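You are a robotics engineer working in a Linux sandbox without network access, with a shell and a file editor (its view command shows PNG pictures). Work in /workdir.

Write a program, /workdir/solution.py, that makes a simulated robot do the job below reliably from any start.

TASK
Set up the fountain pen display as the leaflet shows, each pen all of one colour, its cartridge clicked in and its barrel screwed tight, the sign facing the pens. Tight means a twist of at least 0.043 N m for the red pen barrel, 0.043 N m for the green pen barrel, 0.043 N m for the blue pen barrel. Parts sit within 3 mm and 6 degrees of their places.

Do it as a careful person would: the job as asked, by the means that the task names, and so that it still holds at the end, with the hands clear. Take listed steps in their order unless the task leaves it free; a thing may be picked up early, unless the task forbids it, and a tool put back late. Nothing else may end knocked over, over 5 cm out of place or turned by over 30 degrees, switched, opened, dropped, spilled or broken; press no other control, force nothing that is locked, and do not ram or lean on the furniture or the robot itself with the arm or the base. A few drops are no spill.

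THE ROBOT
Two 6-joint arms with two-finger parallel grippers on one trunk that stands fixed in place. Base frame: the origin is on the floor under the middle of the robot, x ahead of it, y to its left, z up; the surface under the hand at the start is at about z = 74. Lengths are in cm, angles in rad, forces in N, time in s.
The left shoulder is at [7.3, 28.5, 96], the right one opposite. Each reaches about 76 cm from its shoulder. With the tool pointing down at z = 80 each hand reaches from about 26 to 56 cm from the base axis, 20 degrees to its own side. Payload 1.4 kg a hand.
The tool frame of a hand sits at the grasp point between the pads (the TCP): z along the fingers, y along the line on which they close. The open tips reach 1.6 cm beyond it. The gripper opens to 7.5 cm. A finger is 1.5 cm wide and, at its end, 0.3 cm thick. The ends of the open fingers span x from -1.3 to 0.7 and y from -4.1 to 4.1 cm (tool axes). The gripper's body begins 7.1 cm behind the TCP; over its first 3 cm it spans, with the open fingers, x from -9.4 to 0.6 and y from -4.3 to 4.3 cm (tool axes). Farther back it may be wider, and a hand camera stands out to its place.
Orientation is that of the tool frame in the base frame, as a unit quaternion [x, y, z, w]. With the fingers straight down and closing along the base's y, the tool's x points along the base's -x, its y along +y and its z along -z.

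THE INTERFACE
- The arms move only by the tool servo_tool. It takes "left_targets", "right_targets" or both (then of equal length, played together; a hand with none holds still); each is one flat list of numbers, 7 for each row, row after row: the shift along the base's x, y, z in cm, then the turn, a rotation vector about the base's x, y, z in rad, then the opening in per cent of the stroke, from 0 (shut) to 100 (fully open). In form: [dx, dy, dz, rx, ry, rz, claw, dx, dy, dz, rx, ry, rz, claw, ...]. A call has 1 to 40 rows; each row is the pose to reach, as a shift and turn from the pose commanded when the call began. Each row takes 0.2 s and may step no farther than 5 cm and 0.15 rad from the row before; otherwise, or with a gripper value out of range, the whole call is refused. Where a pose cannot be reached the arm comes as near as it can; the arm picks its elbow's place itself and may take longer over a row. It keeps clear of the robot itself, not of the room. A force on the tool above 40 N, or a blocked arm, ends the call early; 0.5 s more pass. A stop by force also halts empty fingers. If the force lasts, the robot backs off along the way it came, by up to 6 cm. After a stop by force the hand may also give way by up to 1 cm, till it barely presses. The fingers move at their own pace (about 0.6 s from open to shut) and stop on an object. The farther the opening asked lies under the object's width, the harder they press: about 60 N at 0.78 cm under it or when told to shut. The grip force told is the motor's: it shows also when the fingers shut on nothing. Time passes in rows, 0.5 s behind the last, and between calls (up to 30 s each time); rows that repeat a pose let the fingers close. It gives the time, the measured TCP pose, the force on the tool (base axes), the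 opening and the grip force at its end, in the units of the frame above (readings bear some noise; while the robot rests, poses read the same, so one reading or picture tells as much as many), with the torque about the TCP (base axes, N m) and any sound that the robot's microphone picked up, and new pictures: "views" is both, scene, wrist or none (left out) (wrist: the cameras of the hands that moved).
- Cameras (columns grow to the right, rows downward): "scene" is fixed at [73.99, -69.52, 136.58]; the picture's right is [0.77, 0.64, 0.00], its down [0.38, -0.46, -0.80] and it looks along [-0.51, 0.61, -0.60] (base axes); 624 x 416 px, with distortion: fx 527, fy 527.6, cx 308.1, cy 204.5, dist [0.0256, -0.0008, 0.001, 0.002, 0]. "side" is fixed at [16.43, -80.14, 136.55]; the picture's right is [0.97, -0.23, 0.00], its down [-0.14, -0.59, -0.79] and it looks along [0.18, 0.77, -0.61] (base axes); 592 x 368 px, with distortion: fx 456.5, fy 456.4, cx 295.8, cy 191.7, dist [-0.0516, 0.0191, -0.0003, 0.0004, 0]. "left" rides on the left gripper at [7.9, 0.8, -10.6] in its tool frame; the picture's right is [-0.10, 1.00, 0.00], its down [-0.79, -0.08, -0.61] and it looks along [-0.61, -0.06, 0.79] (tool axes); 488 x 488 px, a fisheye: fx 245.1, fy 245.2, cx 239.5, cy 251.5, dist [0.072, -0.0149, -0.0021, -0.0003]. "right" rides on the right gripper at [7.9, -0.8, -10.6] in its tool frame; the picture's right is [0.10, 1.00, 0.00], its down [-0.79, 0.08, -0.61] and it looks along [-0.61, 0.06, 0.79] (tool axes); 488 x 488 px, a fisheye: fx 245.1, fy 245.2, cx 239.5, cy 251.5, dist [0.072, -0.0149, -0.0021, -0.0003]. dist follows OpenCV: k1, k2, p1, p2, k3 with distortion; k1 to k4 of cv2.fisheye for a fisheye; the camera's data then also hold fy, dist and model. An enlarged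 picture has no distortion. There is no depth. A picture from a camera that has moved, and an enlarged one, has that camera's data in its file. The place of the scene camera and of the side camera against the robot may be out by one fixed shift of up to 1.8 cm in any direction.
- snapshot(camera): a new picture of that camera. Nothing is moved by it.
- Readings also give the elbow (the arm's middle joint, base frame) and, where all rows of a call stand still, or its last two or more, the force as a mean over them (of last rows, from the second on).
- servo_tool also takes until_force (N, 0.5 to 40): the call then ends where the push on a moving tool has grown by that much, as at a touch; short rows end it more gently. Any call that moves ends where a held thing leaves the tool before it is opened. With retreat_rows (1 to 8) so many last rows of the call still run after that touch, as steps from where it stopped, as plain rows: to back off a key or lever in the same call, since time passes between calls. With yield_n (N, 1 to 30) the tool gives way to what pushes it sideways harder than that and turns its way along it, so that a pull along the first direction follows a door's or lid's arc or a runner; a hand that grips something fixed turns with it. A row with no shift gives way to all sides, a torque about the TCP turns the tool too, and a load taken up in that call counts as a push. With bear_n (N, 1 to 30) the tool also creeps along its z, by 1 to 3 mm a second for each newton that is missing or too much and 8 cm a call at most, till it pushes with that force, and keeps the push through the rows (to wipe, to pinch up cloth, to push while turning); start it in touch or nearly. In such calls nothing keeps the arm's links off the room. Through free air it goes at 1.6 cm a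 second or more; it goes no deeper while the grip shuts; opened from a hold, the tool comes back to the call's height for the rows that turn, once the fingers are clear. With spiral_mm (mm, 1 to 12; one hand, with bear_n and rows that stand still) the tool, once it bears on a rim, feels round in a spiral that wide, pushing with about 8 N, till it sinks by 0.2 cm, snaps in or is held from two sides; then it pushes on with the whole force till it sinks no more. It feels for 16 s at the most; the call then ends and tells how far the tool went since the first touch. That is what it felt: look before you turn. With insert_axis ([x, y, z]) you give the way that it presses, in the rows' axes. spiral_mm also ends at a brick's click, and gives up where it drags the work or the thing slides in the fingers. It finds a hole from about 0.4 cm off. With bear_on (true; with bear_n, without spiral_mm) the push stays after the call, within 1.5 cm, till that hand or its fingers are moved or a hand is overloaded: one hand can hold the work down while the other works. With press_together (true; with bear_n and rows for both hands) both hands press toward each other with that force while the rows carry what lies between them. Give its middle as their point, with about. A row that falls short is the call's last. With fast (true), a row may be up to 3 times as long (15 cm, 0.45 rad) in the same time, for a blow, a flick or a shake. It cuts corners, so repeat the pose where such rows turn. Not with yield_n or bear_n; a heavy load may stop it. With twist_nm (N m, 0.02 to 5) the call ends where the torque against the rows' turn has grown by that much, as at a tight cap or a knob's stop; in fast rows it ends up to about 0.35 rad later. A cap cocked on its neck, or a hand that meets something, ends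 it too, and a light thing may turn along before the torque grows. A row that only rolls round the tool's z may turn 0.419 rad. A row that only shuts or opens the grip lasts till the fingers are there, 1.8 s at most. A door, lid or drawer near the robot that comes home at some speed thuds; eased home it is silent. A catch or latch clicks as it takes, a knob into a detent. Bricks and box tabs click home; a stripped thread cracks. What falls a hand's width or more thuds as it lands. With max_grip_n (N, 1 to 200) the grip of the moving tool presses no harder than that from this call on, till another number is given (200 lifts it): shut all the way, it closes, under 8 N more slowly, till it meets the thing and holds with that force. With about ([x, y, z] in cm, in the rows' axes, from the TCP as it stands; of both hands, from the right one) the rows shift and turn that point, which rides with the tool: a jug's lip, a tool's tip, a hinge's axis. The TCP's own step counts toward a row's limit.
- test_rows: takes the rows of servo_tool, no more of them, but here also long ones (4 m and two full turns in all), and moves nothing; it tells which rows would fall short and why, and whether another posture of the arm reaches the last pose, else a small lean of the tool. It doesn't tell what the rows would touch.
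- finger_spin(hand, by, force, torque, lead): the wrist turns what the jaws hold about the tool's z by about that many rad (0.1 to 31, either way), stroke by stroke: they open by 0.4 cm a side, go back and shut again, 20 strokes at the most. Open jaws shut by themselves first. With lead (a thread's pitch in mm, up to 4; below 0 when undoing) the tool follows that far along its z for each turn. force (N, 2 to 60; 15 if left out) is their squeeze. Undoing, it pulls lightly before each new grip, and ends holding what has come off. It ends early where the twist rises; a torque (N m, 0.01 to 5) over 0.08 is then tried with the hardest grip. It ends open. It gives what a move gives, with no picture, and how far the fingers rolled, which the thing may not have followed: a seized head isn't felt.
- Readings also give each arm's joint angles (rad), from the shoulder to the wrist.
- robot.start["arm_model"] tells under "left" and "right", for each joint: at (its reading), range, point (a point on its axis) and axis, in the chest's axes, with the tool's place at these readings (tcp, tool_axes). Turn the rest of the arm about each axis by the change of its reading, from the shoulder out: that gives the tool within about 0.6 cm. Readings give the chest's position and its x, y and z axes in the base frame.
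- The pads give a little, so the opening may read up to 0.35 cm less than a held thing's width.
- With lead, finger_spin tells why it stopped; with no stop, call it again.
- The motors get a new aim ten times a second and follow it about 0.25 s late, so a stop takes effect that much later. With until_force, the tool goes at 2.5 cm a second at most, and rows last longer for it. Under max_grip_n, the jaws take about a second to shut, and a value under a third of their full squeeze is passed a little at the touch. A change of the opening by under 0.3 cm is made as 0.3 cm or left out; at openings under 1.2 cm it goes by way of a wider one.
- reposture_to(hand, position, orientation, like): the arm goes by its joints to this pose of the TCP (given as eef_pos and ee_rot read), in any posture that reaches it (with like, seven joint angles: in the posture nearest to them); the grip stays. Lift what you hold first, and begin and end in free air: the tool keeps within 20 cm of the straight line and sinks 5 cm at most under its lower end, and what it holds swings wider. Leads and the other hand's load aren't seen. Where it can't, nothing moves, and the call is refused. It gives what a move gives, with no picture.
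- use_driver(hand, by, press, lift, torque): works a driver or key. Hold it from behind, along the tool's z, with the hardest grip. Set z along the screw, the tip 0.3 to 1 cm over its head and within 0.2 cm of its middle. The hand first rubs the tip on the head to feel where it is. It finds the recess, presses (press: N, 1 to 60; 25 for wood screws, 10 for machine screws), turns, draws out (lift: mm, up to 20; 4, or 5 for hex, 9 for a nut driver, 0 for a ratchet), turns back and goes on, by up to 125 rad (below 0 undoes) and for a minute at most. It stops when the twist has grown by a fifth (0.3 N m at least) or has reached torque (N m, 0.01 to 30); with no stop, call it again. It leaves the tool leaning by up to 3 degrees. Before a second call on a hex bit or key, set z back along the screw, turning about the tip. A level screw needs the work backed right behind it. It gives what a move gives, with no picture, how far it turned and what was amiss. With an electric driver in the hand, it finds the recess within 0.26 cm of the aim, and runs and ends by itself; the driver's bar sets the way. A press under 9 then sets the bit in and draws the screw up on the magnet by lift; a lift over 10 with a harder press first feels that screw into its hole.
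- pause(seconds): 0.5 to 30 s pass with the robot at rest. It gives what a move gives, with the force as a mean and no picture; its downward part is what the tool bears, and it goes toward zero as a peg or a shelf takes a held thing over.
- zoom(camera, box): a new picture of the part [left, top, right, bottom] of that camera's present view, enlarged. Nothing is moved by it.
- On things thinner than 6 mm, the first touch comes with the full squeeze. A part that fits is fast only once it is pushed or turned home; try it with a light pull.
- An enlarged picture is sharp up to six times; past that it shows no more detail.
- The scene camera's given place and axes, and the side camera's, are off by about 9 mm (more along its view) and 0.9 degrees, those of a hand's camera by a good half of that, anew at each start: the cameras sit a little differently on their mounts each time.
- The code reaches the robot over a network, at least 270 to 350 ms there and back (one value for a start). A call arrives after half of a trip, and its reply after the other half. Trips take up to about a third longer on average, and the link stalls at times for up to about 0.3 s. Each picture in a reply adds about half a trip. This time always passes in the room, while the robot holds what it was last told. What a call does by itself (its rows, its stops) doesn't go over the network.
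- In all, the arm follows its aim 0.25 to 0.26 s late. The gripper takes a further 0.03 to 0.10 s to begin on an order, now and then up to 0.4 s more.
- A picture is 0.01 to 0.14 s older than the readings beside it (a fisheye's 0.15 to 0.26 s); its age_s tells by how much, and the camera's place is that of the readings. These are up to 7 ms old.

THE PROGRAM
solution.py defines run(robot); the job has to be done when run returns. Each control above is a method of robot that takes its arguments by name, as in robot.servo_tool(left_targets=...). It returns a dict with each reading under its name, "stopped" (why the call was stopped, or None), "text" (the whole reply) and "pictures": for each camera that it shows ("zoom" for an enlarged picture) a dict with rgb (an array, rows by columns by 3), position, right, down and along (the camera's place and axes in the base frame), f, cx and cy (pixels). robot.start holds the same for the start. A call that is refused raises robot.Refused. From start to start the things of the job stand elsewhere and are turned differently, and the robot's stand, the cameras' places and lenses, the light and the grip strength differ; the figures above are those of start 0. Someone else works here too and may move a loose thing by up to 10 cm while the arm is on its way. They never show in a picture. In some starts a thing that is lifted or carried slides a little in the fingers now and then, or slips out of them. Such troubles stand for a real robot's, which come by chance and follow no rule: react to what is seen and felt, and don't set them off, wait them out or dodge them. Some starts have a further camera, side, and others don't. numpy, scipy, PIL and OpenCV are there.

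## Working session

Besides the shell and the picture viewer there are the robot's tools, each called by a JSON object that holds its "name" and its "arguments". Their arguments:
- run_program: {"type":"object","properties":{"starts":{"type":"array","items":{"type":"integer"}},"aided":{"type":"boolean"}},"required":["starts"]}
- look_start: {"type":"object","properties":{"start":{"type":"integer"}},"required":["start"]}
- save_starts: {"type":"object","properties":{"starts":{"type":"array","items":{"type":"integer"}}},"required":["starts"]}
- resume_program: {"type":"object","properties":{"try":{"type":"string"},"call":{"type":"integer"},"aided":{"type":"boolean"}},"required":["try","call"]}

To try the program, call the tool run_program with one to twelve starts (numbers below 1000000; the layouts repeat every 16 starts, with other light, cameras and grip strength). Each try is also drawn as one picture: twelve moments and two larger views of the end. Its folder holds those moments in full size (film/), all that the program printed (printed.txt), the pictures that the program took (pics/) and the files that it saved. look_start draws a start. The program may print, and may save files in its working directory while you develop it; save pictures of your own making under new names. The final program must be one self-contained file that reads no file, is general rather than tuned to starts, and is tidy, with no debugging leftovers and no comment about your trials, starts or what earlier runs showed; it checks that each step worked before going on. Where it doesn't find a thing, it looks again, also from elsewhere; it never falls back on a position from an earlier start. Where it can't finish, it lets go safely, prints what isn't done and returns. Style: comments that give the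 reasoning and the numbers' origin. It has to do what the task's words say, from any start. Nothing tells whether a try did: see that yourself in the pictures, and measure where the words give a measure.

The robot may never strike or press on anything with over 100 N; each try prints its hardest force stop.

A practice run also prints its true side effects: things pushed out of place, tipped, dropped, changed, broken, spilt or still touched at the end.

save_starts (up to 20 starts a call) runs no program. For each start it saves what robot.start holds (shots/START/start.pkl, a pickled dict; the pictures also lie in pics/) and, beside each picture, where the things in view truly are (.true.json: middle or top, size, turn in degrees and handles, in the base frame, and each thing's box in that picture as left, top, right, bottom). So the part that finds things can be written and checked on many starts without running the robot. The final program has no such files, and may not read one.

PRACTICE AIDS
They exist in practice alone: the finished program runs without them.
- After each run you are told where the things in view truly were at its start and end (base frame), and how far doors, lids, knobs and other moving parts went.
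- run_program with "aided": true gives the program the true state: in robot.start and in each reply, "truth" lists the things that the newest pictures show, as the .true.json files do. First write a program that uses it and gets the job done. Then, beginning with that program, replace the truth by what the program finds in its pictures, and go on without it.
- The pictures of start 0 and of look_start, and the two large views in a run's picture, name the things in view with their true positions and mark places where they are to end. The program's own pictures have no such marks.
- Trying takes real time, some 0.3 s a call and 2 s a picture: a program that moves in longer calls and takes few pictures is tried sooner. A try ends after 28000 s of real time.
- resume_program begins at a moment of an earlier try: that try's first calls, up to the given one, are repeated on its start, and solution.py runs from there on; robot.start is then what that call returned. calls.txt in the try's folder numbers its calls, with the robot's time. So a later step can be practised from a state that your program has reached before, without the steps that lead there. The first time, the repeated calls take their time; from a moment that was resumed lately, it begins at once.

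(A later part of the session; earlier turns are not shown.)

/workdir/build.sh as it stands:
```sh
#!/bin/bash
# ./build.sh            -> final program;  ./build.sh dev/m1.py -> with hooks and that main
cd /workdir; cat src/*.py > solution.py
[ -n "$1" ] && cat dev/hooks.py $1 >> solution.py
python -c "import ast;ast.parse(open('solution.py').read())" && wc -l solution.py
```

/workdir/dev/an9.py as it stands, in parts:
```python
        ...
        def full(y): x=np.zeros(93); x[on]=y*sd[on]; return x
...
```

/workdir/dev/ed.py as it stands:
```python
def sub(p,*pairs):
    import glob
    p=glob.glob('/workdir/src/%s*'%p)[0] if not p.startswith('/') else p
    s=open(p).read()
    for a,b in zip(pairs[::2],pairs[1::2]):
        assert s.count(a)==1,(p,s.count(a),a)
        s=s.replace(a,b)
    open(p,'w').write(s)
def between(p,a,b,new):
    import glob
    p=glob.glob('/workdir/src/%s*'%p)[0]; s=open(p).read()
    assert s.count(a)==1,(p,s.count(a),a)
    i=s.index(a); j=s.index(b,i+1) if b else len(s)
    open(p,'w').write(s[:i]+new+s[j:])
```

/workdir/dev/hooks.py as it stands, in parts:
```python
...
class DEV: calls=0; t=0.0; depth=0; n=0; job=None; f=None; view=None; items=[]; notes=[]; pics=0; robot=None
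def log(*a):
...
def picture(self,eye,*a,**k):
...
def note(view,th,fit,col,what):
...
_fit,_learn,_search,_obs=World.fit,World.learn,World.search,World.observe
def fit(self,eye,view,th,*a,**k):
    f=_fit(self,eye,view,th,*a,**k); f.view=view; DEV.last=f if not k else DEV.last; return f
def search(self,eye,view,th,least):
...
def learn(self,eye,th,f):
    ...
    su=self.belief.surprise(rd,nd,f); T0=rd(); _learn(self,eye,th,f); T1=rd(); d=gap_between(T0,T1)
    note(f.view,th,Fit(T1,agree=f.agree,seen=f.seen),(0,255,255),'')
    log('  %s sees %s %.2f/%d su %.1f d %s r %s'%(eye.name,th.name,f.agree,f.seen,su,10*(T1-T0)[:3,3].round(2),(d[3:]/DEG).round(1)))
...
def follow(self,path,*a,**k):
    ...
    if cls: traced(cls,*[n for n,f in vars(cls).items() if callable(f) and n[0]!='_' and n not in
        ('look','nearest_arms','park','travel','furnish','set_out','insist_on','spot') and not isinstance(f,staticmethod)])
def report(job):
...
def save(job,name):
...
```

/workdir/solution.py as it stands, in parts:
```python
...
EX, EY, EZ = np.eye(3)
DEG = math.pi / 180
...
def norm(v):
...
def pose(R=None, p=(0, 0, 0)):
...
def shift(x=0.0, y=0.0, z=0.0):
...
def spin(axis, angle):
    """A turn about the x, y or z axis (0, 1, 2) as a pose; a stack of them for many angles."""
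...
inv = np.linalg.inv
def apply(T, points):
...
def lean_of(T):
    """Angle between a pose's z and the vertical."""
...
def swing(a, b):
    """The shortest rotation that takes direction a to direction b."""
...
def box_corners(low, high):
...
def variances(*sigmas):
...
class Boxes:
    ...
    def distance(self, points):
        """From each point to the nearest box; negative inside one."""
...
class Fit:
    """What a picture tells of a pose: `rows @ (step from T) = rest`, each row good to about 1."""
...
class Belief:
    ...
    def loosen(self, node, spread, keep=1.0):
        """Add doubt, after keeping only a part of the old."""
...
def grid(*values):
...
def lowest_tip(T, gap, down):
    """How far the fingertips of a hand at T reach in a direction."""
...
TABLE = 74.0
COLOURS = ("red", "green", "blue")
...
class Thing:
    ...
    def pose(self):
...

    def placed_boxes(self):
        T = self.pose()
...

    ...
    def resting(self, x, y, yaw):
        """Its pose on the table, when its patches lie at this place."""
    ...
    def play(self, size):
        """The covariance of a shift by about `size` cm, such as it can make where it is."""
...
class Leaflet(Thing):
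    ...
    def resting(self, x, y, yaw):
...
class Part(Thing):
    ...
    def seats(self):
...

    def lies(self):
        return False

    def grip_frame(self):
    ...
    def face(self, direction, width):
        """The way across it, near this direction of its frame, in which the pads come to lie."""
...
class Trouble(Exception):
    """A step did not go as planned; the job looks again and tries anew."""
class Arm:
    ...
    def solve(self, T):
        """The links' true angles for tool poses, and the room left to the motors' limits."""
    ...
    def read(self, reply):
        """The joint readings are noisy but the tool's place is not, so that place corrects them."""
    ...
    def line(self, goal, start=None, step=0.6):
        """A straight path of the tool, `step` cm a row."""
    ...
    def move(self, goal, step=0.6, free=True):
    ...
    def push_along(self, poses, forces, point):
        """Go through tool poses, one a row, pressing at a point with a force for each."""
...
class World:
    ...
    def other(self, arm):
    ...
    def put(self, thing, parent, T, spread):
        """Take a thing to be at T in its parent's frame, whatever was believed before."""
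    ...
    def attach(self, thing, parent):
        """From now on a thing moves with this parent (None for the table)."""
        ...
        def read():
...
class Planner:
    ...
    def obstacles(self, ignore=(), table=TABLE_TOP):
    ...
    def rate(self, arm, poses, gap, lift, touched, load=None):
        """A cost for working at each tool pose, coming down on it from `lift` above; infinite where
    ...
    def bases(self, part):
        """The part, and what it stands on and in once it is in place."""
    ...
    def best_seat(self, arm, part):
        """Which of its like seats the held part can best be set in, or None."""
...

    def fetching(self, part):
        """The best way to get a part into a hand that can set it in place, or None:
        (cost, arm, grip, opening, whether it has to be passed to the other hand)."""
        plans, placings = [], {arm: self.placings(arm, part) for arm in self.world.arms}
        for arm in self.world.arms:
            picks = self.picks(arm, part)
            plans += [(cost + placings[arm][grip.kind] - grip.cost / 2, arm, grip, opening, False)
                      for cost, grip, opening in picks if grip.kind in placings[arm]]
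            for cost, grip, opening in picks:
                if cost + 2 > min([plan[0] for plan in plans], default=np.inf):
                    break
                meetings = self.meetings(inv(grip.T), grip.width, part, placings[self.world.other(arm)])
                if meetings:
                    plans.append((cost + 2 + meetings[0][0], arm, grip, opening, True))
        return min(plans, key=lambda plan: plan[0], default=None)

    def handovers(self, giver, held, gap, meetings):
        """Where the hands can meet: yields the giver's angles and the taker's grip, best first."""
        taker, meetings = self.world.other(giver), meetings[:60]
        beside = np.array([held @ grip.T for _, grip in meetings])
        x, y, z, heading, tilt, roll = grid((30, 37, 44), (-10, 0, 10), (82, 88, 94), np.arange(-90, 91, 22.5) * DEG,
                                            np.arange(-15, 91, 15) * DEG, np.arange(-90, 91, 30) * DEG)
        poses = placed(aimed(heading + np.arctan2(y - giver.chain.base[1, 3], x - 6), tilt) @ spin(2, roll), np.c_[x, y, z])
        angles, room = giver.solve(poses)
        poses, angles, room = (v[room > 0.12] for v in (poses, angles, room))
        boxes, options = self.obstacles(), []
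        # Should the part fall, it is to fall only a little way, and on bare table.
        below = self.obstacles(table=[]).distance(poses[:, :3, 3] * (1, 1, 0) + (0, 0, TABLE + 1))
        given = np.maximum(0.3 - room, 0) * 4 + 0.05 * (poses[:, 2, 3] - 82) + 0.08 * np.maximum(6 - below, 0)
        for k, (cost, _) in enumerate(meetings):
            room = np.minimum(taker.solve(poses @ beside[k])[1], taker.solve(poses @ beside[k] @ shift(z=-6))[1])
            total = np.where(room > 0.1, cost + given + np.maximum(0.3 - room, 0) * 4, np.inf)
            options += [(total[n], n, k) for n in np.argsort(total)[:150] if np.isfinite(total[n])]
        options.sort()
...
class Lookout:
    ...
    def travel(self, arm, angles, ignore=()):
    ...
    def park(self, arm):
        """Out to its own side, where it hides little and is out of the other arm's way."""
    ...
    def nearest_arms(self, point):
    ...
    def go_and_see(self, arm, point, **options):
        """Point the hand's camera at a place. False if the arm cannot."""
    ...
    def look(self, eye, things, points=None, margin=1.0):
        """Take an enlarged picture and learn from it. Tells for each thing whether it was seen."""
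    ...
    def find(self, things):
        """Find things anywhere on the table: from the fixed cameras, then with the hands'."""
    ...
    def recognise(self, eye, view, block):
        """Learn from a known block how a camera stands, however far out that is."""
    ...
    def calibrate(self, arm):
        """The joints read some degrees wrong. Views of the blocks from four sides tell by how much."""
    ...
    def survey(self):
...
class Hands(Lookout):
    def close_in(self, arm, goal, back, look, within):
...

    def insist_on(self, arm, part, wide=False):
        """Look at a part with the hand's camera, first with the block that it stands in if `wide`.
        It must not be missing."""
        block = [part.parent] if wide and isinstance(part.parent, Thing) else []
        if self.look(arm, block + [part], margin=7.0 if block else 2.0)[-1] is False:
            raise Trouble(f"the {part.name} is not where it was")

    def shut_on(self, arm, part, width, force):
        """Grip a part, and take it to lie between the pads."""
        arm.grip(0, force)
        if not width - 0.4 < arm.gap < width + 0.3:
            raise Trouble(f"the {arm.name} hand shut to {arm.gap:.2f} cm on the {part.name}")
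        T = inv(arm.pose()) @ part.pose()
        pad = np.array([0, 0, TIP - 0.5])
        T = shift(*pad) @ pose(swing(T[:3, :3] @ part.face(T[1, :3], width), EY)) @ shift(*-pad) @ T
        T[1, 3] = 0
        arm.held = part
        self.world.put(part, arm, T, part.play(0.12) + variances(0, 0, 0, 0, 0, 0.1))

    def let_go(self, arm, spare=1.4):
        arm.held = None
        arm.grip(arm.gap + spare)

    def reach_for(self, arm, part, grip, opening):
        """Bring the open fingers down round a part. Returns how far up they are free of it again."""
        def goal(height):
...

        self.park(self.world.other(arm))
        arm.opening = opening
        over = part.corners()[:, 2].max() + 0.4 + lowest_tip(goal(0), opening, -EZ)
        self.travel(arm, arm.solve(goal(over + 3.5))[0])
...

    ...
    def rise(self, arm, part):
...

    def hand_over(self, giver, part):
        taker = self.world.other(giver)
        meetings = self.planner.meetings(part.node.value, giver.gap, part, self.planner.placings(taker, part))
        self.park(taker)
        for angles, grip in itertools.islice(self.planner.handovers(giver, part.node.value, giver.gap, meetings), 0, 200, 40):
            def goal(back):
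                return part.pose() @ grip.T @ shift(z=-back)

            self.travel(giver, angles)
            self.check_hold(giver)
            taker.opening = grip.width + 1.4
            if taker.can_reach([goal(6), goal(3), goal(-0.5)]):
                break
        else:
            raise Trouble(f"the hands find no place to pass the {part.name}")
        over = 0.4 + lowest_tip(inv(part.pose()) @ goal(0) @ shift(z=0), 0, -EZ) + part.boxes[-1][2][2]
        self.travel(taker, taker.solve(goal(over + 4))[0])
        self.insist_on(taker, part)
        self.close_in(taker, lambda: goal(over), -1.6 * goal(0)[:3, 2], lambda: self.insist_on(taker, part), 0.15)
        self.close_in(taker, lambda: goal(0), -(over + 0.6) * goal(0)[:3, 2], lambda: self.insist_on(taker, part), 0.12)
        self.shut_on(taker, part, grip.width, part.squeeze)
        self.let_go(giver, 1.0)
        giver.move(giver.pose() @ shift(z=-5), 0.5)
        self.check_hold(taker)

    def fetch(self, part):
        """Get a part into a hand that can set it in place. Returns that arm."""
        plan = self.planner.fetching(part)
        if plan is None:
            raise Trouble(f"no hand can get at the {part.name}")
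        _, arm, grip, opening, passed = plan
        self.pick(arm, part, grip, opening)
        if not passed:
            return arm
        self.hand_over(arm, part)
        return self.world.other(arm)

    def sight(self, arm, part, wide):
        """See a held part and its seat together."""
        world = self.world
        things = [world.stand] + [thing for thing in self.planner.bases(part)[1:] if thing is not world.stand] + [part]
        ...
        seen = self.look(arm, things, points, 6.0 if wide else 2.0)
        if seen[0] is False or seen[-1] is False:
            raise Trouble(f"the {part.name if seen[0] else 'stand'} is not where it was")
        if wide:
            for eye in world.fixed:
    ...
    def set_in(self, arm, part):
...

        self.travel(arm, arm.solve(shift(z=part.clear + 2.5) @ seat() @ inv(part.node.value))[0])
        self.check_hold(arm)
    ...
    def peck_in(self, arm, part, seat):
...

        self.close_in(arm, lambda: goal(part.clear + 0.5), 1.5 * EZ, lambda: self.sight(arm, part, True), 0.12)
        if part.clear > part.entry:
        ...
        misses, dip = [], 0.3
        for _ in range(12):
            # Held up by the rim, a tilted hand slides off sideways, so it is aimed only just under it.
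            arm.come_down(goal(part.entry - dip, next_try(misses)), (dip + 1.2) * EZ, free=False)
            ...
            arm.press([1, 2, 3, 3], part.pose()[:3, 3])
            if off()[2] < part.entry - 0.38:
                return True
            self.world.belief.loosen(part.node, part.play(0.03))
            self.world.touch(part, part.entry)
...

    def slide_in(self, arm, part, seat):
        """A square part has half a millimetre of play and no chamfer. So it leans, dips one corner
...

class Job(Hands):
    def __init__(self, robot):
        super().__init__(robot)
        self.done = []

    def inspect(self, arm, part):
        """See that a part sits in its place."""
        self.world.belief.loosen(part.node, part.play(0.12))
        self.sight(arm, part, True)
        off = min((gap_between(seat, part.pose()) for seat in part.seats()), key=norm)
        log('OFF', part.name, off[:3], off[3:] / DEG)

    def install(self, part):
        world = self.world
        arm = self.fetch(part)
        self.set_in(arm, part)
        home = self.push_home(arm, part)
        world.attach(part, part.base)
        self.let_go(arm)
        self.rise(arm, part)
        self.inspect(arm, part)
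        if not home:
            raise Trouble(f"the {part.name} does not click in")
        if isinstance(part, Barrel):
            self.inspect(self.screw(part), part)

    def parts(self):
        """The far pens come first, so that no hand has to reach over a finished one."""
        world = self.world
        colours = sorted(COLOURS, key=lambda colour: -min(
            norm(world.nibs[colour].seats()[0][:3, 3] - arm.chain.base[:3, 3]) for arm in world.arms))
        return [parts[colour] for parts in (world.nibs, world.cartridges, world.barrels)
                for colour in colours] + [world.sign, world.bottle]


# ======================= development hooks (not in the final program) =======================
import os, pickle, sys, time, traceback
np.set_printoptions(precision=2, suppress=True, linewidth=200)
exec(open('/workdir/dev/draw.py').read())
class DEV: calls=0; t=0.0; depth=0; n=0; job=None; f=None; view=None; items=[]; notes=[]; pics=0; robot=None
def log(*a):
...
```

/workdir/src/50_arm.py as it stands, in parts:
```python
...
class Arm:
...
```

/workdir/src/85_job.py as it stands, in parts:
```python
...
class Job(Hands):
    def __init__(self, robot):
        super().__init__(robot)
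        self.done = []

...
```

View /workdir/dev/a.png

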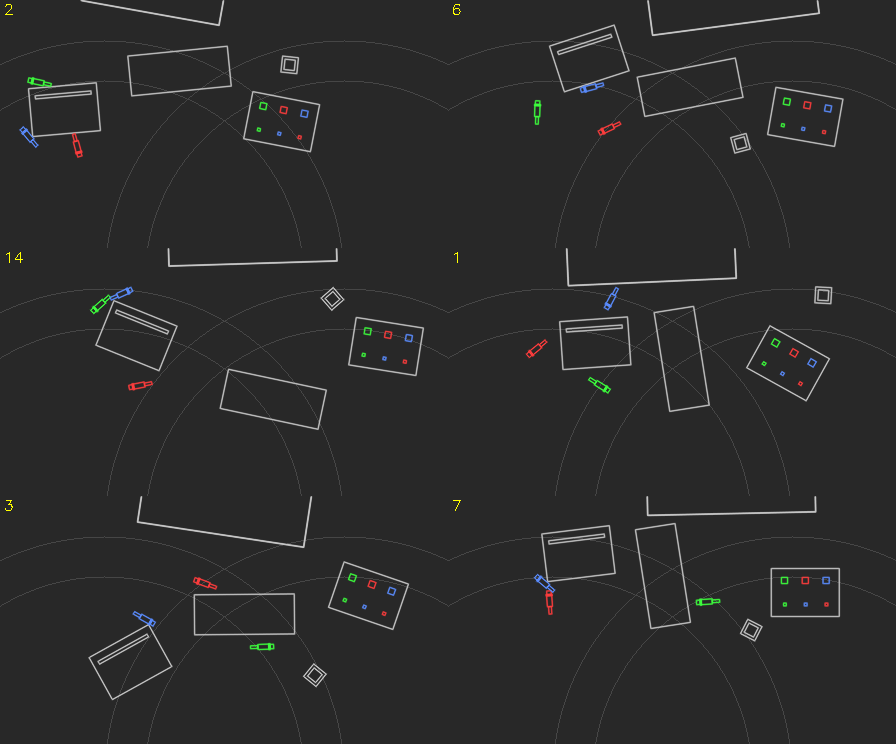

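```bash
cd /workdir && cat > /tmp/p2.py <<'EOF'
exec(open('/workdir/dev/ed.py').read())
between('80','    def insist_on','    def let_go','''    def insist_on(self, arm, part, wide=False):
        """Look at a part with the hand's camera, first with the block that it stands in if `wide`.
        It must not be missing."""
        block = [part.parent] if wide and isinstance(part.parent, Thing) else []
        if self.look(arm, block + [part], margin=7.0 if block else 2.0)[-1] is False and not self.seen_anyhow(part):
            raise Trouble(f"the {part.name} is not where it was")

    def seen_anyhow(self, part):
        """Whether a hand still feels a part, or a fixed camera sees it."""
        return (part.parent in self.world.arms and part.parent.gap > 0.15
                or any(self.look(eye, [part], margin=3.0)[0] for eye in self.world.fixed))

    def shut_on(self, arm, part, width, force):
        """Grip a part, and take it to lie between the pads."""
        arm.grip(0, force)
        if not width - 0.4 < arm.gap < width + 0.3:
            raise Trouble(f"the {arm.name} hand shut to {arm.gap:.2f} cm on the {part.name}")
        T = inv(arm.pose()) @ part.pose()
        T = about(PAD, pose(swing(T[:3, :3] @ part.face(T[1, :3], width), EY))) @ T
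        T[1, 3] = 0
        arm.held, roll = part, 0.1 if part.lies() else 0.02
        self.world.put(part, arm, T, np.zeros((6, 6)))
        self.world.belief.loosen(part.node, part.play(0.12) + variances(0, 0, 0, 0, 0, roll))

''')
sub('80','''        arm.opening = opening
        over =''','''        self.planner.tried.append((arm, goal(0)))
        arm.opening = opening
        over =''')
between('80','    def hand_over','    def sight','''    def hand_over(self, giver, part):
        taker, planner = self.world.other(giver), self.planner
        meetings = planner.meetings(part.node.value, giver.gap, part, planner.placings(taker, part))
        self.park(taker)
        for angles, grip in itertools.islice(planner.handovers(giver, part.node.value, giver.gap, meetings), 0, 200, 25):
            def goal(back):
                return part.pose() @ grip.T @ shift(z=-back)

            self.travel(giver, angles)
            self.check_hold(giver)
            taker.opening = grip.width + 1.4
            over = 0.4 + lowest_tip(grip.T, 0, -EZ) + part.boxes[-1][2][2]
            way = self.way(taker, taker.solve(goal(over + 4))[0])
            if taker.can_follow(np.vstack([way, taker.line(goal(-0.5), goal(over + 4), 2)])):
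                break
        else:
            raise Trouble(f"the hands find no place to pass the {part.name}")
        taker.follow(way)
        self.check_hold(giver)
        self.insist_on(taker, part)
        self.close_in(taker, lambda: goal(over), -1.6 * goal(0)[:3, 2], lambda: self.insist_on(taker, part), 0.15)
        self.close_in(taker, lambda: goal(0), -(over + 0.6) * goal(0)[:3, 2], lambda: self.insist_on(taker, part), 0.12)
        self.shut_on(taker, part, grip.width, part.squeeze)
        self.let_go(giver, 1.0)
        giver.move(giver.pose() @ shift(z=-5), 0.5)
        self.check_hold(taker)

    def lay_down(self, arm):
        """Put what a hand holds on a free part of the table."""
        part = arm.held
        self.park(self.world.other(arm))
        goal = self.planner.free_place(arm, part)
        self.travel(arm, arm.solve(shift(z=4) @ goal)[0])
        arm.move(shift(z=-0.1) @ goal, 0.4, free=False)
        self.world.attach(part, None)
        self.let_go(arm)
        self.rise(arm, part)
        self.find([part])

    def fetch(self, part):
        """Get a part into a hand that can set it in place. Returns that arm."""
        if part.parent not in self.world.arms:
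            plan = self.planner.fetching(part)
            if plan is None:
                raise Trouble(f"no hand can get at the {part.name}")
            self.pick(*plan)
        if not part.held_by_end() or self.planner.best_seat(part.parent, part) is None:
            self.hand_over(part.parent, part)
        return part.parent

''')
sub('80','''        if seen[0] is False or seen[-1] is False:
            raise Trouble(f"the {part.name if seen[0] else 'stand'} is not where it was")
''','''        if seen[0] is False:
            raise Trouble("the stand is not where it was")
        if seen[-1] is False and not self.seen_anyhow(part):
            raise Trouble(f"the {part.name} is not where it was")
''',
'''        self.travel(arm, arm.solve(shift(z=part.clear + 2.5)''','''        self.planner.tried.append((arm, seat() @ inv(part.node.value)))
        self.travel(arm, arm.solve(shift(z=part.clear + 2.5)''',
'''        self.close_in(arm, lambda: goal(part.clear + 0.5)''','''        def sunk():
            return off()[2] < part.entry - 0.38

        self.close_in(arm, lambda: goal(part.clear + 0.5)''',
'''        for _ in range(12):
''','''        for attempt in range(10):
''','''            if off()[2] < part.entry - 0.38:
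                return True
''','''            if sunk() or isinstance(part, Nib) and attempt % 2 and self.wriggle(arm, part, sunk):
                return True
''','''    def slide_in(''','''    def wriggle(self, arm, nib, sunk):
        """A hexagon has five degrees of play. On the rim it is turned to and fro till it drops, in
        steps so short that it is not wrenched once it has."""
        start, point, last = arm.pose(), nib.pose()[:3, 3], 0
        arm.grip(0, 25)
        for angle in (7, 14, 21, 7, -7, -14, -21, -7):
            poses = about(point, spin(2, np.linspace(last, angle, 5)[1:] * DEG)) @ start
            if np.isfinite(self.planner.rate(arm, poses, arm.gap, 0.1, self.planner.bases(nib))).all():
                arm.push_along(poses, -2.5 * EZ, point)
                last = angle
                if sunk():
                    return True
        return False

    def slide_in(''')
between('70','    def fetching','    def handovers','''    def fetching(self, part):
        """The best way to pick a part up so that it can be set in place, by this hand or after
        passing it to the other: (arm, part, grip, opening), or None."""
        plans, placings = [], {arm: self.placings(arm, part) for arm in self.world.arms}
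        for arm in self.world.arms:
            picks = self.picks(arm, part)
            plans += [(cost + placings[arm][grip.kind] - grip.cost / 2, arm, part, grip, opening)
                      for cost, grip, opening in picks if grip.kind in placings[arm]]
            for cost, grip, opening in picks:
                if cost + 2 > min([plan[0] for plan in plans], default=np.inf):
                    break
                meetings = self.meetings(inv(grip.T), grip.width, part, placings[self.world.other(arm)])
                if meetings:
                    plans.append((cost + 2 + meetings[0][0], arm, part, grip, opening))
        return min(plans, key=lambda plan: plan[0])[1:] if plans else None

    def free_place(self, arm, part):
        """A tool pose at which the held part rests on bare table, as nearly as the hand lets it."""
        x, y, yaw, roll, lean = grid((30, 36, 42, 48), arm.chain.base[1, 3] + np.arange(-32, 17, 6), np.arange(8) * math.pi / 4,
                                     np.arange(8) * math.pi / 4, np.array([0, 15, 30, 50, 90]) * DEG)
        poses = spin(2, yaw) @ spin(1, -lean) @ pose(part.resting(0, 0, 0)[:3, :3]) @ spin(2, roll)
        corners = apply(poses, np.vstack([box_corners(low, high) for _, low, high in part.boxes]))
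        poses[:, :3, 3] = np.c_[x, y, np.full(len(x), TABLE)] - np.c_[corners.mean(axis=1)[:, :2], corners[..., 2].min(axis=1)]
        tools = poses @ inv(part.node.value)
        around = self.obstacles(table=[]).distance(np.c_[x, y, np.full(len(x), TABLE + 1)])
        cost = 3 * lean + np.maximum(10 - around, 0) + 0.02 * np.abs(y - arm.chain.base[1, 3])
        for some in np.array_split(np.argsort(cost), 16):
            total = cost[some] + self.rate(arm, tools[some], arm.gap + 1.4, 4, [part])
            if np.isfinite(total.min()):
                return tools[some[total.argmin()]]
        raise Trouble(f"no place to put the {part.name} down")

''')
sub('70','''        taker, meetings = self.world.other(giver), meetings[:60]
''','''        if not meetings:
            return
        taker, meetings = self.world.other(giver), meetings[:60]
''')
between('85','class Job',None,'''class Job(Hands):
    def __init__(self, robot):
        super().__init__(robot)
        self.done, self.troubles = [], (Trouble, robot.Refused)

    def parts(self):
        """The far pens come first, so that no hand has to reach over a finished one."""
        world = self.world
        colours = sorted(COLOURS, key=lambda colour: -min(
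            norm(world.nibs[colour].seats()[0][:3, 3] - arm.chain.base[:3, 3]) for arm in world.arms))
        return [parts[colour] for parts in (world.nibs, world.cartridges, world.barrels)
                for colour in colours] + [world.sign, world.bottle]

    def inspect(self, arm, part):
        """See that a part sits in its place."""
        self.world.belief.loosen(part.node, part.play(0.12))
        self.sight(arm, part, True)
        aside, height, lean = part.misfit()
        log('OFF', part.name, 'aside %.2f height %.2f lean %.1f' % (aside, height, lean / DEG))
        if aside > 0.3 or height > 0.2 or lean > 5.5 * DEG:
            raise Trouble(f"the {part.name} does not sit right")

    def press_in(self, arm, part):
        home = self.push_home(arm, part)
        self.world.attach(part, part.base)
        self.let_go(arm)
        self.rise(arm, part)
        self.inspect(arm, part)
        if not home:
            raise Trouble(f"the {part.name} does not click in")

    def install(self, part):
        """Take a part on from wherever it has got to."""
        if not part.known:
            raise Trouble(f"cannot find the {part.name}")
        aside, height, lean = part.misfit()
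        if part.parent is not part.base or aside > 0.3 or height > 0.7 * part.entry or lean > 5.5 * DEG:
            arm = self.fetch(part)
            self.set_in(arm, part)
            self.press_in(arm, part)
        elif not isinstance(part, Barrel):
            plan = self.planner.fetching(part)
            if plan is None:
                raise Trouble(f"no hand can get at the {part.name}")
            arm, _, grip, opening = plan
            self.reach_for(*plan)
            self.shut_on(arm, part, grip.width, part.squeeze)
            self.press_in(arm, part)
        if isinstance(part, Barrel):
            self.inspect(self.screw(part), part)

    def back_off(self, arm):
        """Get a hand out of whatever it was at, opening it first if it holds nothing."""
        arm.read(self.world.robot.pause(seconds=0.5))
        if arm.held is not None and (arm.gap < 0.15 or arm.held.parent is not arm):
            if arm.held.parent is arm:
                self.world.attach(arm.held, None)
            arm.held = None
        if arm.held is None and arm.opening == 0:
            arm.grip(arm.gap + 1.2)
        here = arm.pose()
        ways = [shift(z=5) @ here, here @ shift(z=-5), shift(z=2.5) @ here @ shift(z=-2.5)]
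        for goal in ways if here[2, 3] < TABLE + 18 and self.world.other(arm).held is None else ways[1:2]:
            if arm.solve(goal)[1] > 0:
                return arm.move(goal, 0.5)

    def sees(self, part):
        """Whether a part is where it is believed to be."""
        for arm in self.nearest_arms(part.middle()):
            if self.go_and_see(arm, part.middle(), ignore=[part], distance=18):
                if isinstance(part.parent, Thing):
                    self.recognise(arm, self.world.picture(arm), part.parent.block())
                seen = self.look(arm, [part], margin=4)[0]
                if seen is not None:
                    return seen
        return self.seen_anyhow(part)

    def recover(self, part, attempt):
        """After a trouble: free the hands, and find out anew where the stand and the part are."""
        world = self.world
        for arm in sorted(world.arms, key=lambda arm: arm.held is not None):
            if norm(arm.pose()[:3, 3] - (23, 50 * np.sign(arm.chain.base[1, 3]), 99)) > 5:
                self.back_off(arm)
        for arm in world.arms:
            if arm.held is not None and (arm.held is not part or attempt % 2 == 0):
                self.lay_down(arm)
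        self.follow_stand()
        if attempt == 3:
            for arm in world.arms:
                arm.unsettle(0.5)
                self.calibrate(arm)
        if part.parent not in world.arms and not (part.known and self.sees(part)):
            self.find([part])

    def persist(self, part):
        for attempt in range(6):
            try:
                if attempt:
                    self.recover(part, attempt)
                self.install(part)
                self.done.append(part)
                break
            except self.troubles as trouble:
                log('TROUBLE', trouble)
                print(f"Trouble with the {part.name}: {trouble}.")
        self.planner.tried.clear()
''')
sub('40','''    def lies(self):
        return False
''','''    def misfit(self):
        """How far its middle is off its place, sideways and in height, and by what angle it leans."""
        middle = apply(inv(self.pose()), self.middle())
        off = min((apply(inv(seat) @ self.pose(), middle) - middle for seat in self.seats()), key=norm)
        return norm(off[:2]), off[2], lean_of(inv(self.seats()[0]) @ self.pose())

    def lies(self):
        return False
''','''    def placed_boxes(self):''','''    def block(self):
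        """The thing on the table that it stands in, or itself."""
        return self.parent.block() if isinstance(self.parent, Thing) else self

    def placed_boxes(self):''')
EOF
python /tmp/p2.py
cat > dev/m1.py <<'EOF'
def main(robot):
    job=DEV.job=Job(robot); job.survey(); report(job); save(job,'0')
    for k,part in enumerate(job.parts()):
        job.persist(part); save(job,'%d'%(k+1))
        if part not in job.done: break
    for a in job.world.arms: job.park(a)
    print('done',len(job.done))
EOF
python - <<'EOF'
exec(open('/workdir/dev/ed.py').read())
sub('/workdir/dev/hooks.py',"f=_fit(self,eye,view,th,*a,**k); f.view=view; DEV.last=f if not k else DEV.last; return f","f=_fit(self,eye,view,th,*a,**k); f.view=view; DEV.last=f; return f",
 "note(f.view,th,Fit(T1","view=getattr(f,'view',DEV.last.view if hasattr(DEV,'last') else None); f.view=view\n    note(f.view,th,Fit(T1",
 "'furnish','set_out','insist_on','spot')","'furnish','set_out','insist_on','spot','way','parts')")
EOF
./build.sh dev/m1.py; python -m pyflakes solution.py 2>/dev/null | head; sed -i 's/out.append(.*/out.append("%s:%s"%(part.name[0]+part.name.split()[-1][0],"NONE" if pl is None else "%.1f%s"%(pl[2].cost,pl[0].name[0])))/' dev/feas.py; python dev/feas.py ucblso 0
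```

```text
2660 solution.py
0 ru:0.4l gu:1.7r bu:0.0l rc:0.0r gc:0.2r bc:0.2r rb:0.0r gb:0.0r bb:0.0r ss:0.2l bb:0.2l 2s
```

```bash
cd /workdir && python - <<'EOF'
exec(open('/workdir/dev/ed.py').read())
sub('85',"self.done, self.troubles = [], (Trouble, robot.Refused)","self.done = []","except self.troubles as trouble","except (Trouble, self.world.robot.Refused) as trouble")
EOF
./build.sh dev/m1.py
```

```text
2660 solution.py
```

{"name": "run_program", "arguments": {"starts": [0,4,5,8,9,10]}}

```text
start 0: the program ran to its end; ended at 2027 s after 907 calls; force stops 0; side effects: none; picture: runs/026_start0/film.png
truly, at the start (base frame, cm): wooden pen stand middle [44.3, -6.9, 76.0], turned 69.0 degrees; red nib unit middle [27.9, 26.2, 74.7], turned 131.0 degrees; green nib unit middle [21.9, -2.6, 74.7], turned -111.0 degrees; blue nib unit middle [50.8, 26.6, 74.7], turned -18.0 degrees; header sign middle [43.5, 25.0, 80.6], turned -101.0 degrees; square ink bottle middle [30.3, -7.1, 76.8], turned -156.0 degrees; red ink cartridge middle [29.9, -40.4, 76.9], turned -88.0 degrees; red pen barrel middle [35.7, -35.0, 80.2], turned -88.0 degrees; green ink cartridge middle [29.6, -30.0, 76.9], turned -88.0 degrees; green pen barrel middle [35.6, -29.8, 80.2], turned -88.0 degrees; blue ink cartridge middle [29.7, -35.2, 76.9], turned -88.0 degrees; blue pen barrel middle [35.9, -40.2, 80.2], turned -88.0 degrees; barrel holder middle [32.7, -35.1, 75.8], turned -88.0 degrees; nib holder middle [39.9, 25.7, 75.9], turned -101.0 degrees; fountain pen leaflet middle [68.9, -10.6, 87.3], turned -87.0 degrees
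truly, at the end (base frame, cm): wooden pen stand middle [44.3, -6.9, 76.0], turned 69.0 degrees; red nib unit middle [42.8, -16.2, 77.8], turned -56.0 degrees; green nib unit middle [44.9, -10.8, 77.8], turned 65.0 degrees; blue nib unit middle [47.0, -5.4, 77.8], turned 65.0 degrees; header sign middle [39.8, -8.9, 80.5], turned 69.0 degrees; square ink bottle middle [48.5, 0.8, 79.6], turned 69.0 degrees; red ink cartridge middle [42.8, -16.2, 81.7], turned 63.0 degrees; red pen barrel middle [42.8, -16.2, 84.0], turned 19.0 degrees; green ink cartridge middle [44.9, -10.8, 81.7], turned 5.0 degrees; green pen barrel middle [44.9, -10.8, 84.0], turned 20.0 degrees; blue pen barrel middle [47.0, -5.4, 84.0], turned 113.0 degrees; barrel holder middle [32.6, -35.1, 75.8], turned -89.0 degrees; nib holder middle [39.9, 25.7, 75.9], turned -101.0 degrees
Trouble with the blue barrel: the blue barrel does not sit right.
Trouble with the blue barrel: the blue barrel does not sit right.
Trouble with the green barrel: the green barrel does not get tight.
Trouble with the red barrel: the right arm did not get there: stopped in row 32 (right hand): the held thing left the tool; the commanded pose is now the measured one.
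Trouble with the bottle: the bottle is not where it was.
done 11
calls 907 pics 391 t 2027 cpu 77

start 4: the program ran to its end; ended at 1989 s after 958 calls; force stops 0; side effects: wj unit green on the floor; wj ink green on the floor; wj barrel green on the floor; picture: runs/026_start4/film.png
truly, at the start (base frame, cm): wooden pen stand middle [53.5, -2.1, 76.0], turned 103.0 degrees; red nib unit middle [46.0, 15.9, 74.7], turned 162.0 degrees; green nib unit middle [40.2, -1.4, 74.7], turned 71.0 degrees; blue nib unit middle [59.0, 22.6, 74.7], turned 149.0 degrees; header sign middle [45.4, 27.5, 80.6], turned -93.0 degrees; square ink bottle middle [59.1, -20.0, 76.8], turned -41.0 degrees; red ink cartridge middle [41.4, -31.2, 76.9], turned -97.0 degrees; red pen barrel middle [48.0, -26.8, 80.2], turned -97.0 degrees; green ink cartridge middle [42.7, -20.9, 76.9], turned -97.0 degrees; green pen barrel middle [48.7, -21.6, 80.2], turned -97.0 degrees; blue ink cartridge middle [42.1, -26.0, 76.9], turned -97.0 degrees; blue pen barrel middle [47.4, -32.0, 80.2], turned -97.0 degrees; nib holder middle [41.7, 27.7, 75.9], turned -93.0 degrees; barrel holder middle [45.0, -26.4, 75.8], turned -97.0 degrees
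truly, at the end (base frame, cm): wooden pen stand middle [53.5, -2.1, 76.0], turned 103.0 degrees; red nib unit middle [57.5, -10.6, 77.8], turned -137.0 degrees; green nib unit middle [18.8, -35.7, 0.8], turned 89.0 degrees; blue nib unit middle [54.9, 0.7, 77.8], turned 163.0 degrees; header sign middle [45.4, 27.5, 80.6], turned -93.0 degrees; square ink bottle middle [59.1, -20.0, 76.8], turned -41.0 degrees; red ink cartridge middle [57.5, -10.6, 81.7], turned -18.0 degrees; red pen barrel middle [48.0, -26.8, 80.2], turned -97.0 degrees; green pen barrel middle [25.0, -35.8, 0.8], turned -91.0 degrees; blue ink cartridge middle [54.9, 0.7, 81.7], turned -6.0 degrees; blue pen barrel middle [47.3, -31.9, 80.2], turned -97.0 degrees; nib holder middle [41.7, 27.7, 75.9], turned -93.0 degrees; barrel holder middle [45.0, -26.4, 75.8], turned -97.0 degrees
Trouble with the green nib unit: the right hand shut to 0.00 cm on the green nib unit.
Trouble with the red nib unit: the right arm cannot reach along its way.
Trouble with the red cartridge: the red cartridge does not go into its place.
Trouble with the green barrel: the green barrel does not get tight.
Trouble with the green barrel: the right arm did not get there: stopped in row 27 (right hand): the held thing left the tool; the commanded pose is now the measured one.
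Trouble with the green barrel: the green barrel does not sit right.
Trouble with the green barrel: the green barrel does not go into its place.
Trouble with the green barrel: cannot find the green barrel.
Trouble with the green barrel: cannot find the green barrel.
done 6
calls 958 pics 395 t 1988 cpu 78

start 5: the program ran to its end; ended at 1197 s after 633 calls; force stops 0; side effects: none; picture: runs/026_start5/film.png
truly, at the start (base frame, cm): wooden pen stand middle [50.9, -1.2, 76.0], turned -99.0 degrees; red nib unit middle [44.5, 19.3, 74.7], turned 95.0 degrees; green nib unit middle [32.0, 27.4, 74.7], turned -146.0 degrees; blue nib unit middle [38.1, 12.9, 74.7], turned 129.0 degrees; header sign middle [48.5, 30.0, 80.6], turned -85.0 degrees; square ink bottle middle [31.1, -20.7, 76.8], turned 110.0 degrees; red ink cartridge middle [43.0, -35.7, 76.9], turned -98.0 degrees; red pen barrel middle [49.7, -31.5, 80.2], turned -98.0 degrees; green ink cartridge middle [44.5, -25.4, 76.9], turned -98.0 degrees; green pen barrel middle [50.4, -26.3, 80.2], turned -98.0 degrees; blue ink cartridge middle [43.7, -30.6, 76.9], turned -98.0 degrees; blue pen barrel middle [48.9, -36.6, 80.2], turned -98.0 degrees; nib holder middle [44.8, 29.6, 75.9], turned -85.0 degrees; barrel holder middle [46.7, -31.0, 75.8], turned -98.0 degrees
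truly, at the end (base frame, cm): wooden pen stand middle [50.9, -1.2, 76.0], turned -99.0 degrees; red nib unit middle [50.4, 8.2, 77.8], turned 81.0 degrees; green nib unit middle [45.5, 6.8, 78.8], turned -106.0 degrees; blue nib unit middle [48.5, -3.3, 77.8], turned 21.0 degrees; header sign middle [48.5, 30.0, 80.6], turned -85.0 degrees; square ink bottle middle [31.1, -20.7, 76.8], turned 110.0 degrees; red ink cartridge middle [50.4, 8.2, 81.7], turned 9.0 degrees; red pen barrel middle [49.6, -31.5, 80.2], turned -98.0 degrees; green pen barrel middle [51.8, 5.1, 78.8], turned 74.0 degrees; blue ink cartridge middle [48.5, -3.3, 81.7], turned -51.0 degrees; blue pen barrel middle [48.9, -36.6, 80.2], turned -98.0 degrees; nib holder middle [44.8, 29.6, 75.9], turned -85.0 degrees; barrel holder middle [46.7, -31.0, 75.8], turned -98.0 degrees
Trouble with the green barrel: the green barrel does not sit right.
Trouble with the green barrel: the left arm cannot reach along its way.
Trouble with the green barrel: the right arm cannot reach along its way.
Trouble with the green barrel: the hands find no place to pass the green barrel.
Trouble with the green barrel: the left arm cannot reach along its way.
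Trouble with the green barrel: the green barrel is not where it was.
done 6
calls 633 pics 319 t 1197 cpu 83

start 8: the program ran to its end; ended at 3094 s after 1310 calls; force stops 0; side effects: none; picture: runs/026_start8/film.png
truly, at the start (base frame, cm): wooden pen stand middle [55.7, -0.2, 76.0], turned -96.0 degrees; red nib unit middle [63.5, 25.5, 74.7], turned 3.0 degrees; green nib unit middle [35.8, 14.6, 74.7], turned 95.0 degrees; blue nib unit middle [44.3, 11.7, 74.7], turned 93.0 degrees; header sign middle [50.5, 32.4, 80.6], turned -61.0 degrees; square ink bottle middle [42.8, -0.5, 76.8], turned 24.0 degrees; red ink cartridge middle [35.3, -28.3, 76.9], turned -106.0 degrees; red pen barrel middle [42.5, -25.0, 80.2], turned -106.0 degrees; green ink cartridge middle [38.2, -18.3, 76.9], turned -106.0 degrees; green pen barrel middle [44.0, -20.0, 80.2], turned -106.0 degrees; blue ink cartridge middle [36.7, -23.3, 76.9], turned -106.0 degrees; blue pen barrel middle [41.0, -30.0, 80.2], turned -106.0 degrees; barrel holder middle [39.6, -24.2, 75.8], turned -106.0 degrees; nib holder middle [47.3, 30.6, 75.9], turned -61.0 degrees
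truly, at the end (base frame, cm): wooden pen stand middle [55.7, -0.2, 76.0], turned -96.0 degrees; red nib unit middle [54.6, 9.2, 77.8], turned 142.0 degrees; green nib unit middle [54.0, 3.4, 77.8], turned 24.0 degrees; blue nib unit middle [53.5, -2.4, 77.8], turned -39.0 degrees; header sign middle [59.6, 2.8, 80.5], turned -96.0 degrees; square ink bottle middle [53.6, -8.8, 79.6], turned 85.0 degrees; red pen barrel middle [54.6, 9.2, 84.0], turned -9.0 degrees; green pen barrel middle [54.0, 3.4, 84.3], turned 160.0 degrees; blue pen barrel middle [53.5, -2.4, 84.0], turned 6.0 degrees; barrel holder middle [39.5, -24.2, 75.8], turned -106.0 degrees; nib holder middle [47.3, 30.6, 75.9], turned -60.0 degrees
Trouble with the blue barrel: the right arm did not get there: stopped in row 26 (right hand): the held thing left the tool; the commanded pose is now the measured one.
Trouble with the blue barrel: the right arm did not get there: stopped in row 22 (right hand): the held thing left the tool; the commanded pose is now the measured one.
Trouble with the blue barrel: the blue barrel does not get tight.
Trouble with the blue barrel: the blue barrel does not get tight.
Trouble with the blue barrel: the blue barrel does not get tight.
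Trouble with the red barrel: the red barrel does not get tight.
done 11
calls 1310 pics 468 t 3094 cpu 79

start 9: the program ran to its end; ended at 2285 s after 986 calls; force stops 0; side effects: none; picture: runs/026_start9/film.png
truly, at the start (base frame, cm): wooden pen stand middle [45.4, -8.0, 76.0], turned -27.0 degrees; red nib unit middle [26.3, -5.6, 74.7], turned 48.0 degrees; green nib unit middle [62.3, 27.2, 74.7], turned 99.0 degrees; blue nib unit middle [35.5, 20.0, 74.7], turned 8.0 degrees; header sign middle [55.0, 24.3, 80.6], turned -91.0 degrees; square ink bottle middle [32.1, -25.8, 76.8], turned -20.0 degrees; red ink cartridge middle [44.2, -39.2, 76.9], turned -106.0 degrees; red pen barrel middle [51.4, -35.8, 80.2], turned -106.0 degrees; green ink cartridge middle [47.0, -29.2, 76.9], turned -106.0 degrees; green pen barrel middle [52.8, -30.8, 80.2], turned -106.0 degrees; blue ink cartridge middle [45.6, -34.2, 76.9], turned -106.0 degrees; blue pen barrel middle [50.0, -40.8, 80.2], turned -106.0 degrees; barrel holder middle [48.5, -35.0, 75.8], turned -106.0 degrees; nib holder middle [51.3, 24.4, 75.9], turned -91.0 degrees
truly, at the end (base frame, cm): wooden pen stand middle [45.4, -8.0, 76.0], turned -27.0 degrees; red nib unit middle [36.3, -5.6, 77.8], turned -92.0 degrees; green nib unit middle [41.5, -8.3, 77.8], turned 90.0 degrees; blue nib unit middle [46.6, -10.9, 77.8], turned 33.0 degrees; header sign middle [44.0, -3.3, 80.5], turned -27.0 degrees; square ink bottle middle [52.7, -13.0, 79.6], turned -27.0 degrees; red pen barrel middle [36.3, -5.6, 84.0], turned 27.0 degrees; green pen barrel middle [41.5, -8.3, 84.0], turned 24.0 degrees; blue pen barrel middle [46.6, -10.9, 84.0], turned -6.0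 degrees; barrel holder middle [48.5, -35.0, 75.8], turned -106.0 degrees; nib holder middle [51.5, 24.4, 75.9], turned -91.0 degrees
Trouble with the blue barrel: the blue barrel does not go into its place.
Trouble with the green barrel: the green barrel does not get tight.
Trouble with the green barrel: the green barrel does not get tight.
Trouble with the bottle: the stand is not where it was.
done 11
calls 986 pics 408 t 2285 cpu 80

start 10: the program ran to its end; ended at 2588 s after 1223 calls; force stops 0; side effects: wj barrel green on the floor; picture: runs/026_start10/film.png
truly, at the start (base frame, cm): wooden pen stand middle [50.2, 14.0, 76.0], turned 92.0 degrees; red nib unit middle [58.3, 24.0, 74.7], turned 177.0 degrees; green nib unit middle [37.8, 11.9, 74.7], turned -105.0 degrees; blue nib unit middle [42.5, 20.3, 74.7], turned -172.0 degrees; header sign middle [48.5, 40.6, 80.6], turned -66.0 degrees; square ink bottle middle [68.3, -22.9, 76.8], turned -130.0 degrees; red ink cartridge middle [41.8, -21.4, 76.9], turned -109.0 degrees; red pen barrel middle [49.1, -18.4, 80.2], turned -109.0 degrees; green ink cartridge middle [45.1, -11.6, 76.9], turned -109.0 degrees; green pen barrel middle [50.8, -13.5, 80.2], turned -109.0 degrees; blue ink cartridge middle [43.4, -16.5, 76.9], turned -109.0 degrees; blue pen barrel middle [47.5, -23.4, 80.2], turned -109.0 degrees; nib holder middle [45.2, 39.1, 75.9], turned -66.0 degrees; barrel holder middle [46.3, -17.5, 75.8], turned -109.0 degrees
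truly, at the end (base frame, cm): wooden pen stand middle [50.2, 14.0, 76.0], turned 92.0 degrees; red nib unit middle [52.5, 4.9, 77.8], turned 34.0 degrees; green nib unit middle [52.3, 10.7, 77.8], turned 32.0 degrees; blue nib unit middle [52.1, 16.5, 77.8], turned -148.0 degrees; header sign middle [48.5, 40.6, 80.6], turned -66.0 degrees; square ink bottle middle [68.3, -22.9, 76.8], turned -130.0 degrees; red pen barrel middle [52.5, 4.9, 84.0], turned -56.0 degrees; green ink cartridge middle [52.3, 10.7, 81.7], turned -67.0 degrees; green pen barrel middle [20.3, -20.5, 0.8], turned -180.0 degrees; blue ink cartridge middle [52.1, 16.5, 81.7], turned -72.0 degrees; blue pen barrel middle [47.4, -23.3, 80.2], turned -108.0 degrees; nib holder middle [45.2, 39.1, 75.9], turned -66.0 degrees
Trouble with the red barrel: the left arm did not get there: stopped in row 27 (left hand): the held thing left the tool; the commanded pose is now the measured one.
Trouble with the red barrel: the red barrel does not get tight.
Trouble with the red barrel: the left arm did not get there: stopped in row 19 (left hand): the held thing left the tool; the commanded pose is now the measured one.
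Trouble with the red barrel: the left arm did not get there: stopped in row 18 (left hand): the held thing left the tool; the commanded pose is now the measured one.
Trouble with the red barrel: the right arm did not get there: stopped in row 22 (right hand): the held thing left the tool; the commanded pose is now the measured one.
Trouble with the green barrel: the green barrel does not go into its place.
Trouble with the green barrel: the green barrel does not go into its place.
Trouble with the green barrel: the right arm cannot reach along its way.
Trouble with the green barrel: the green barrel does not go into its place.
Trouble with the green barrel: cannot find the green barrel.
Trouble with the green barrel: cannot find the green barrel.
done 7
calls 1223 pics 528 t 2588 cpu 111
```

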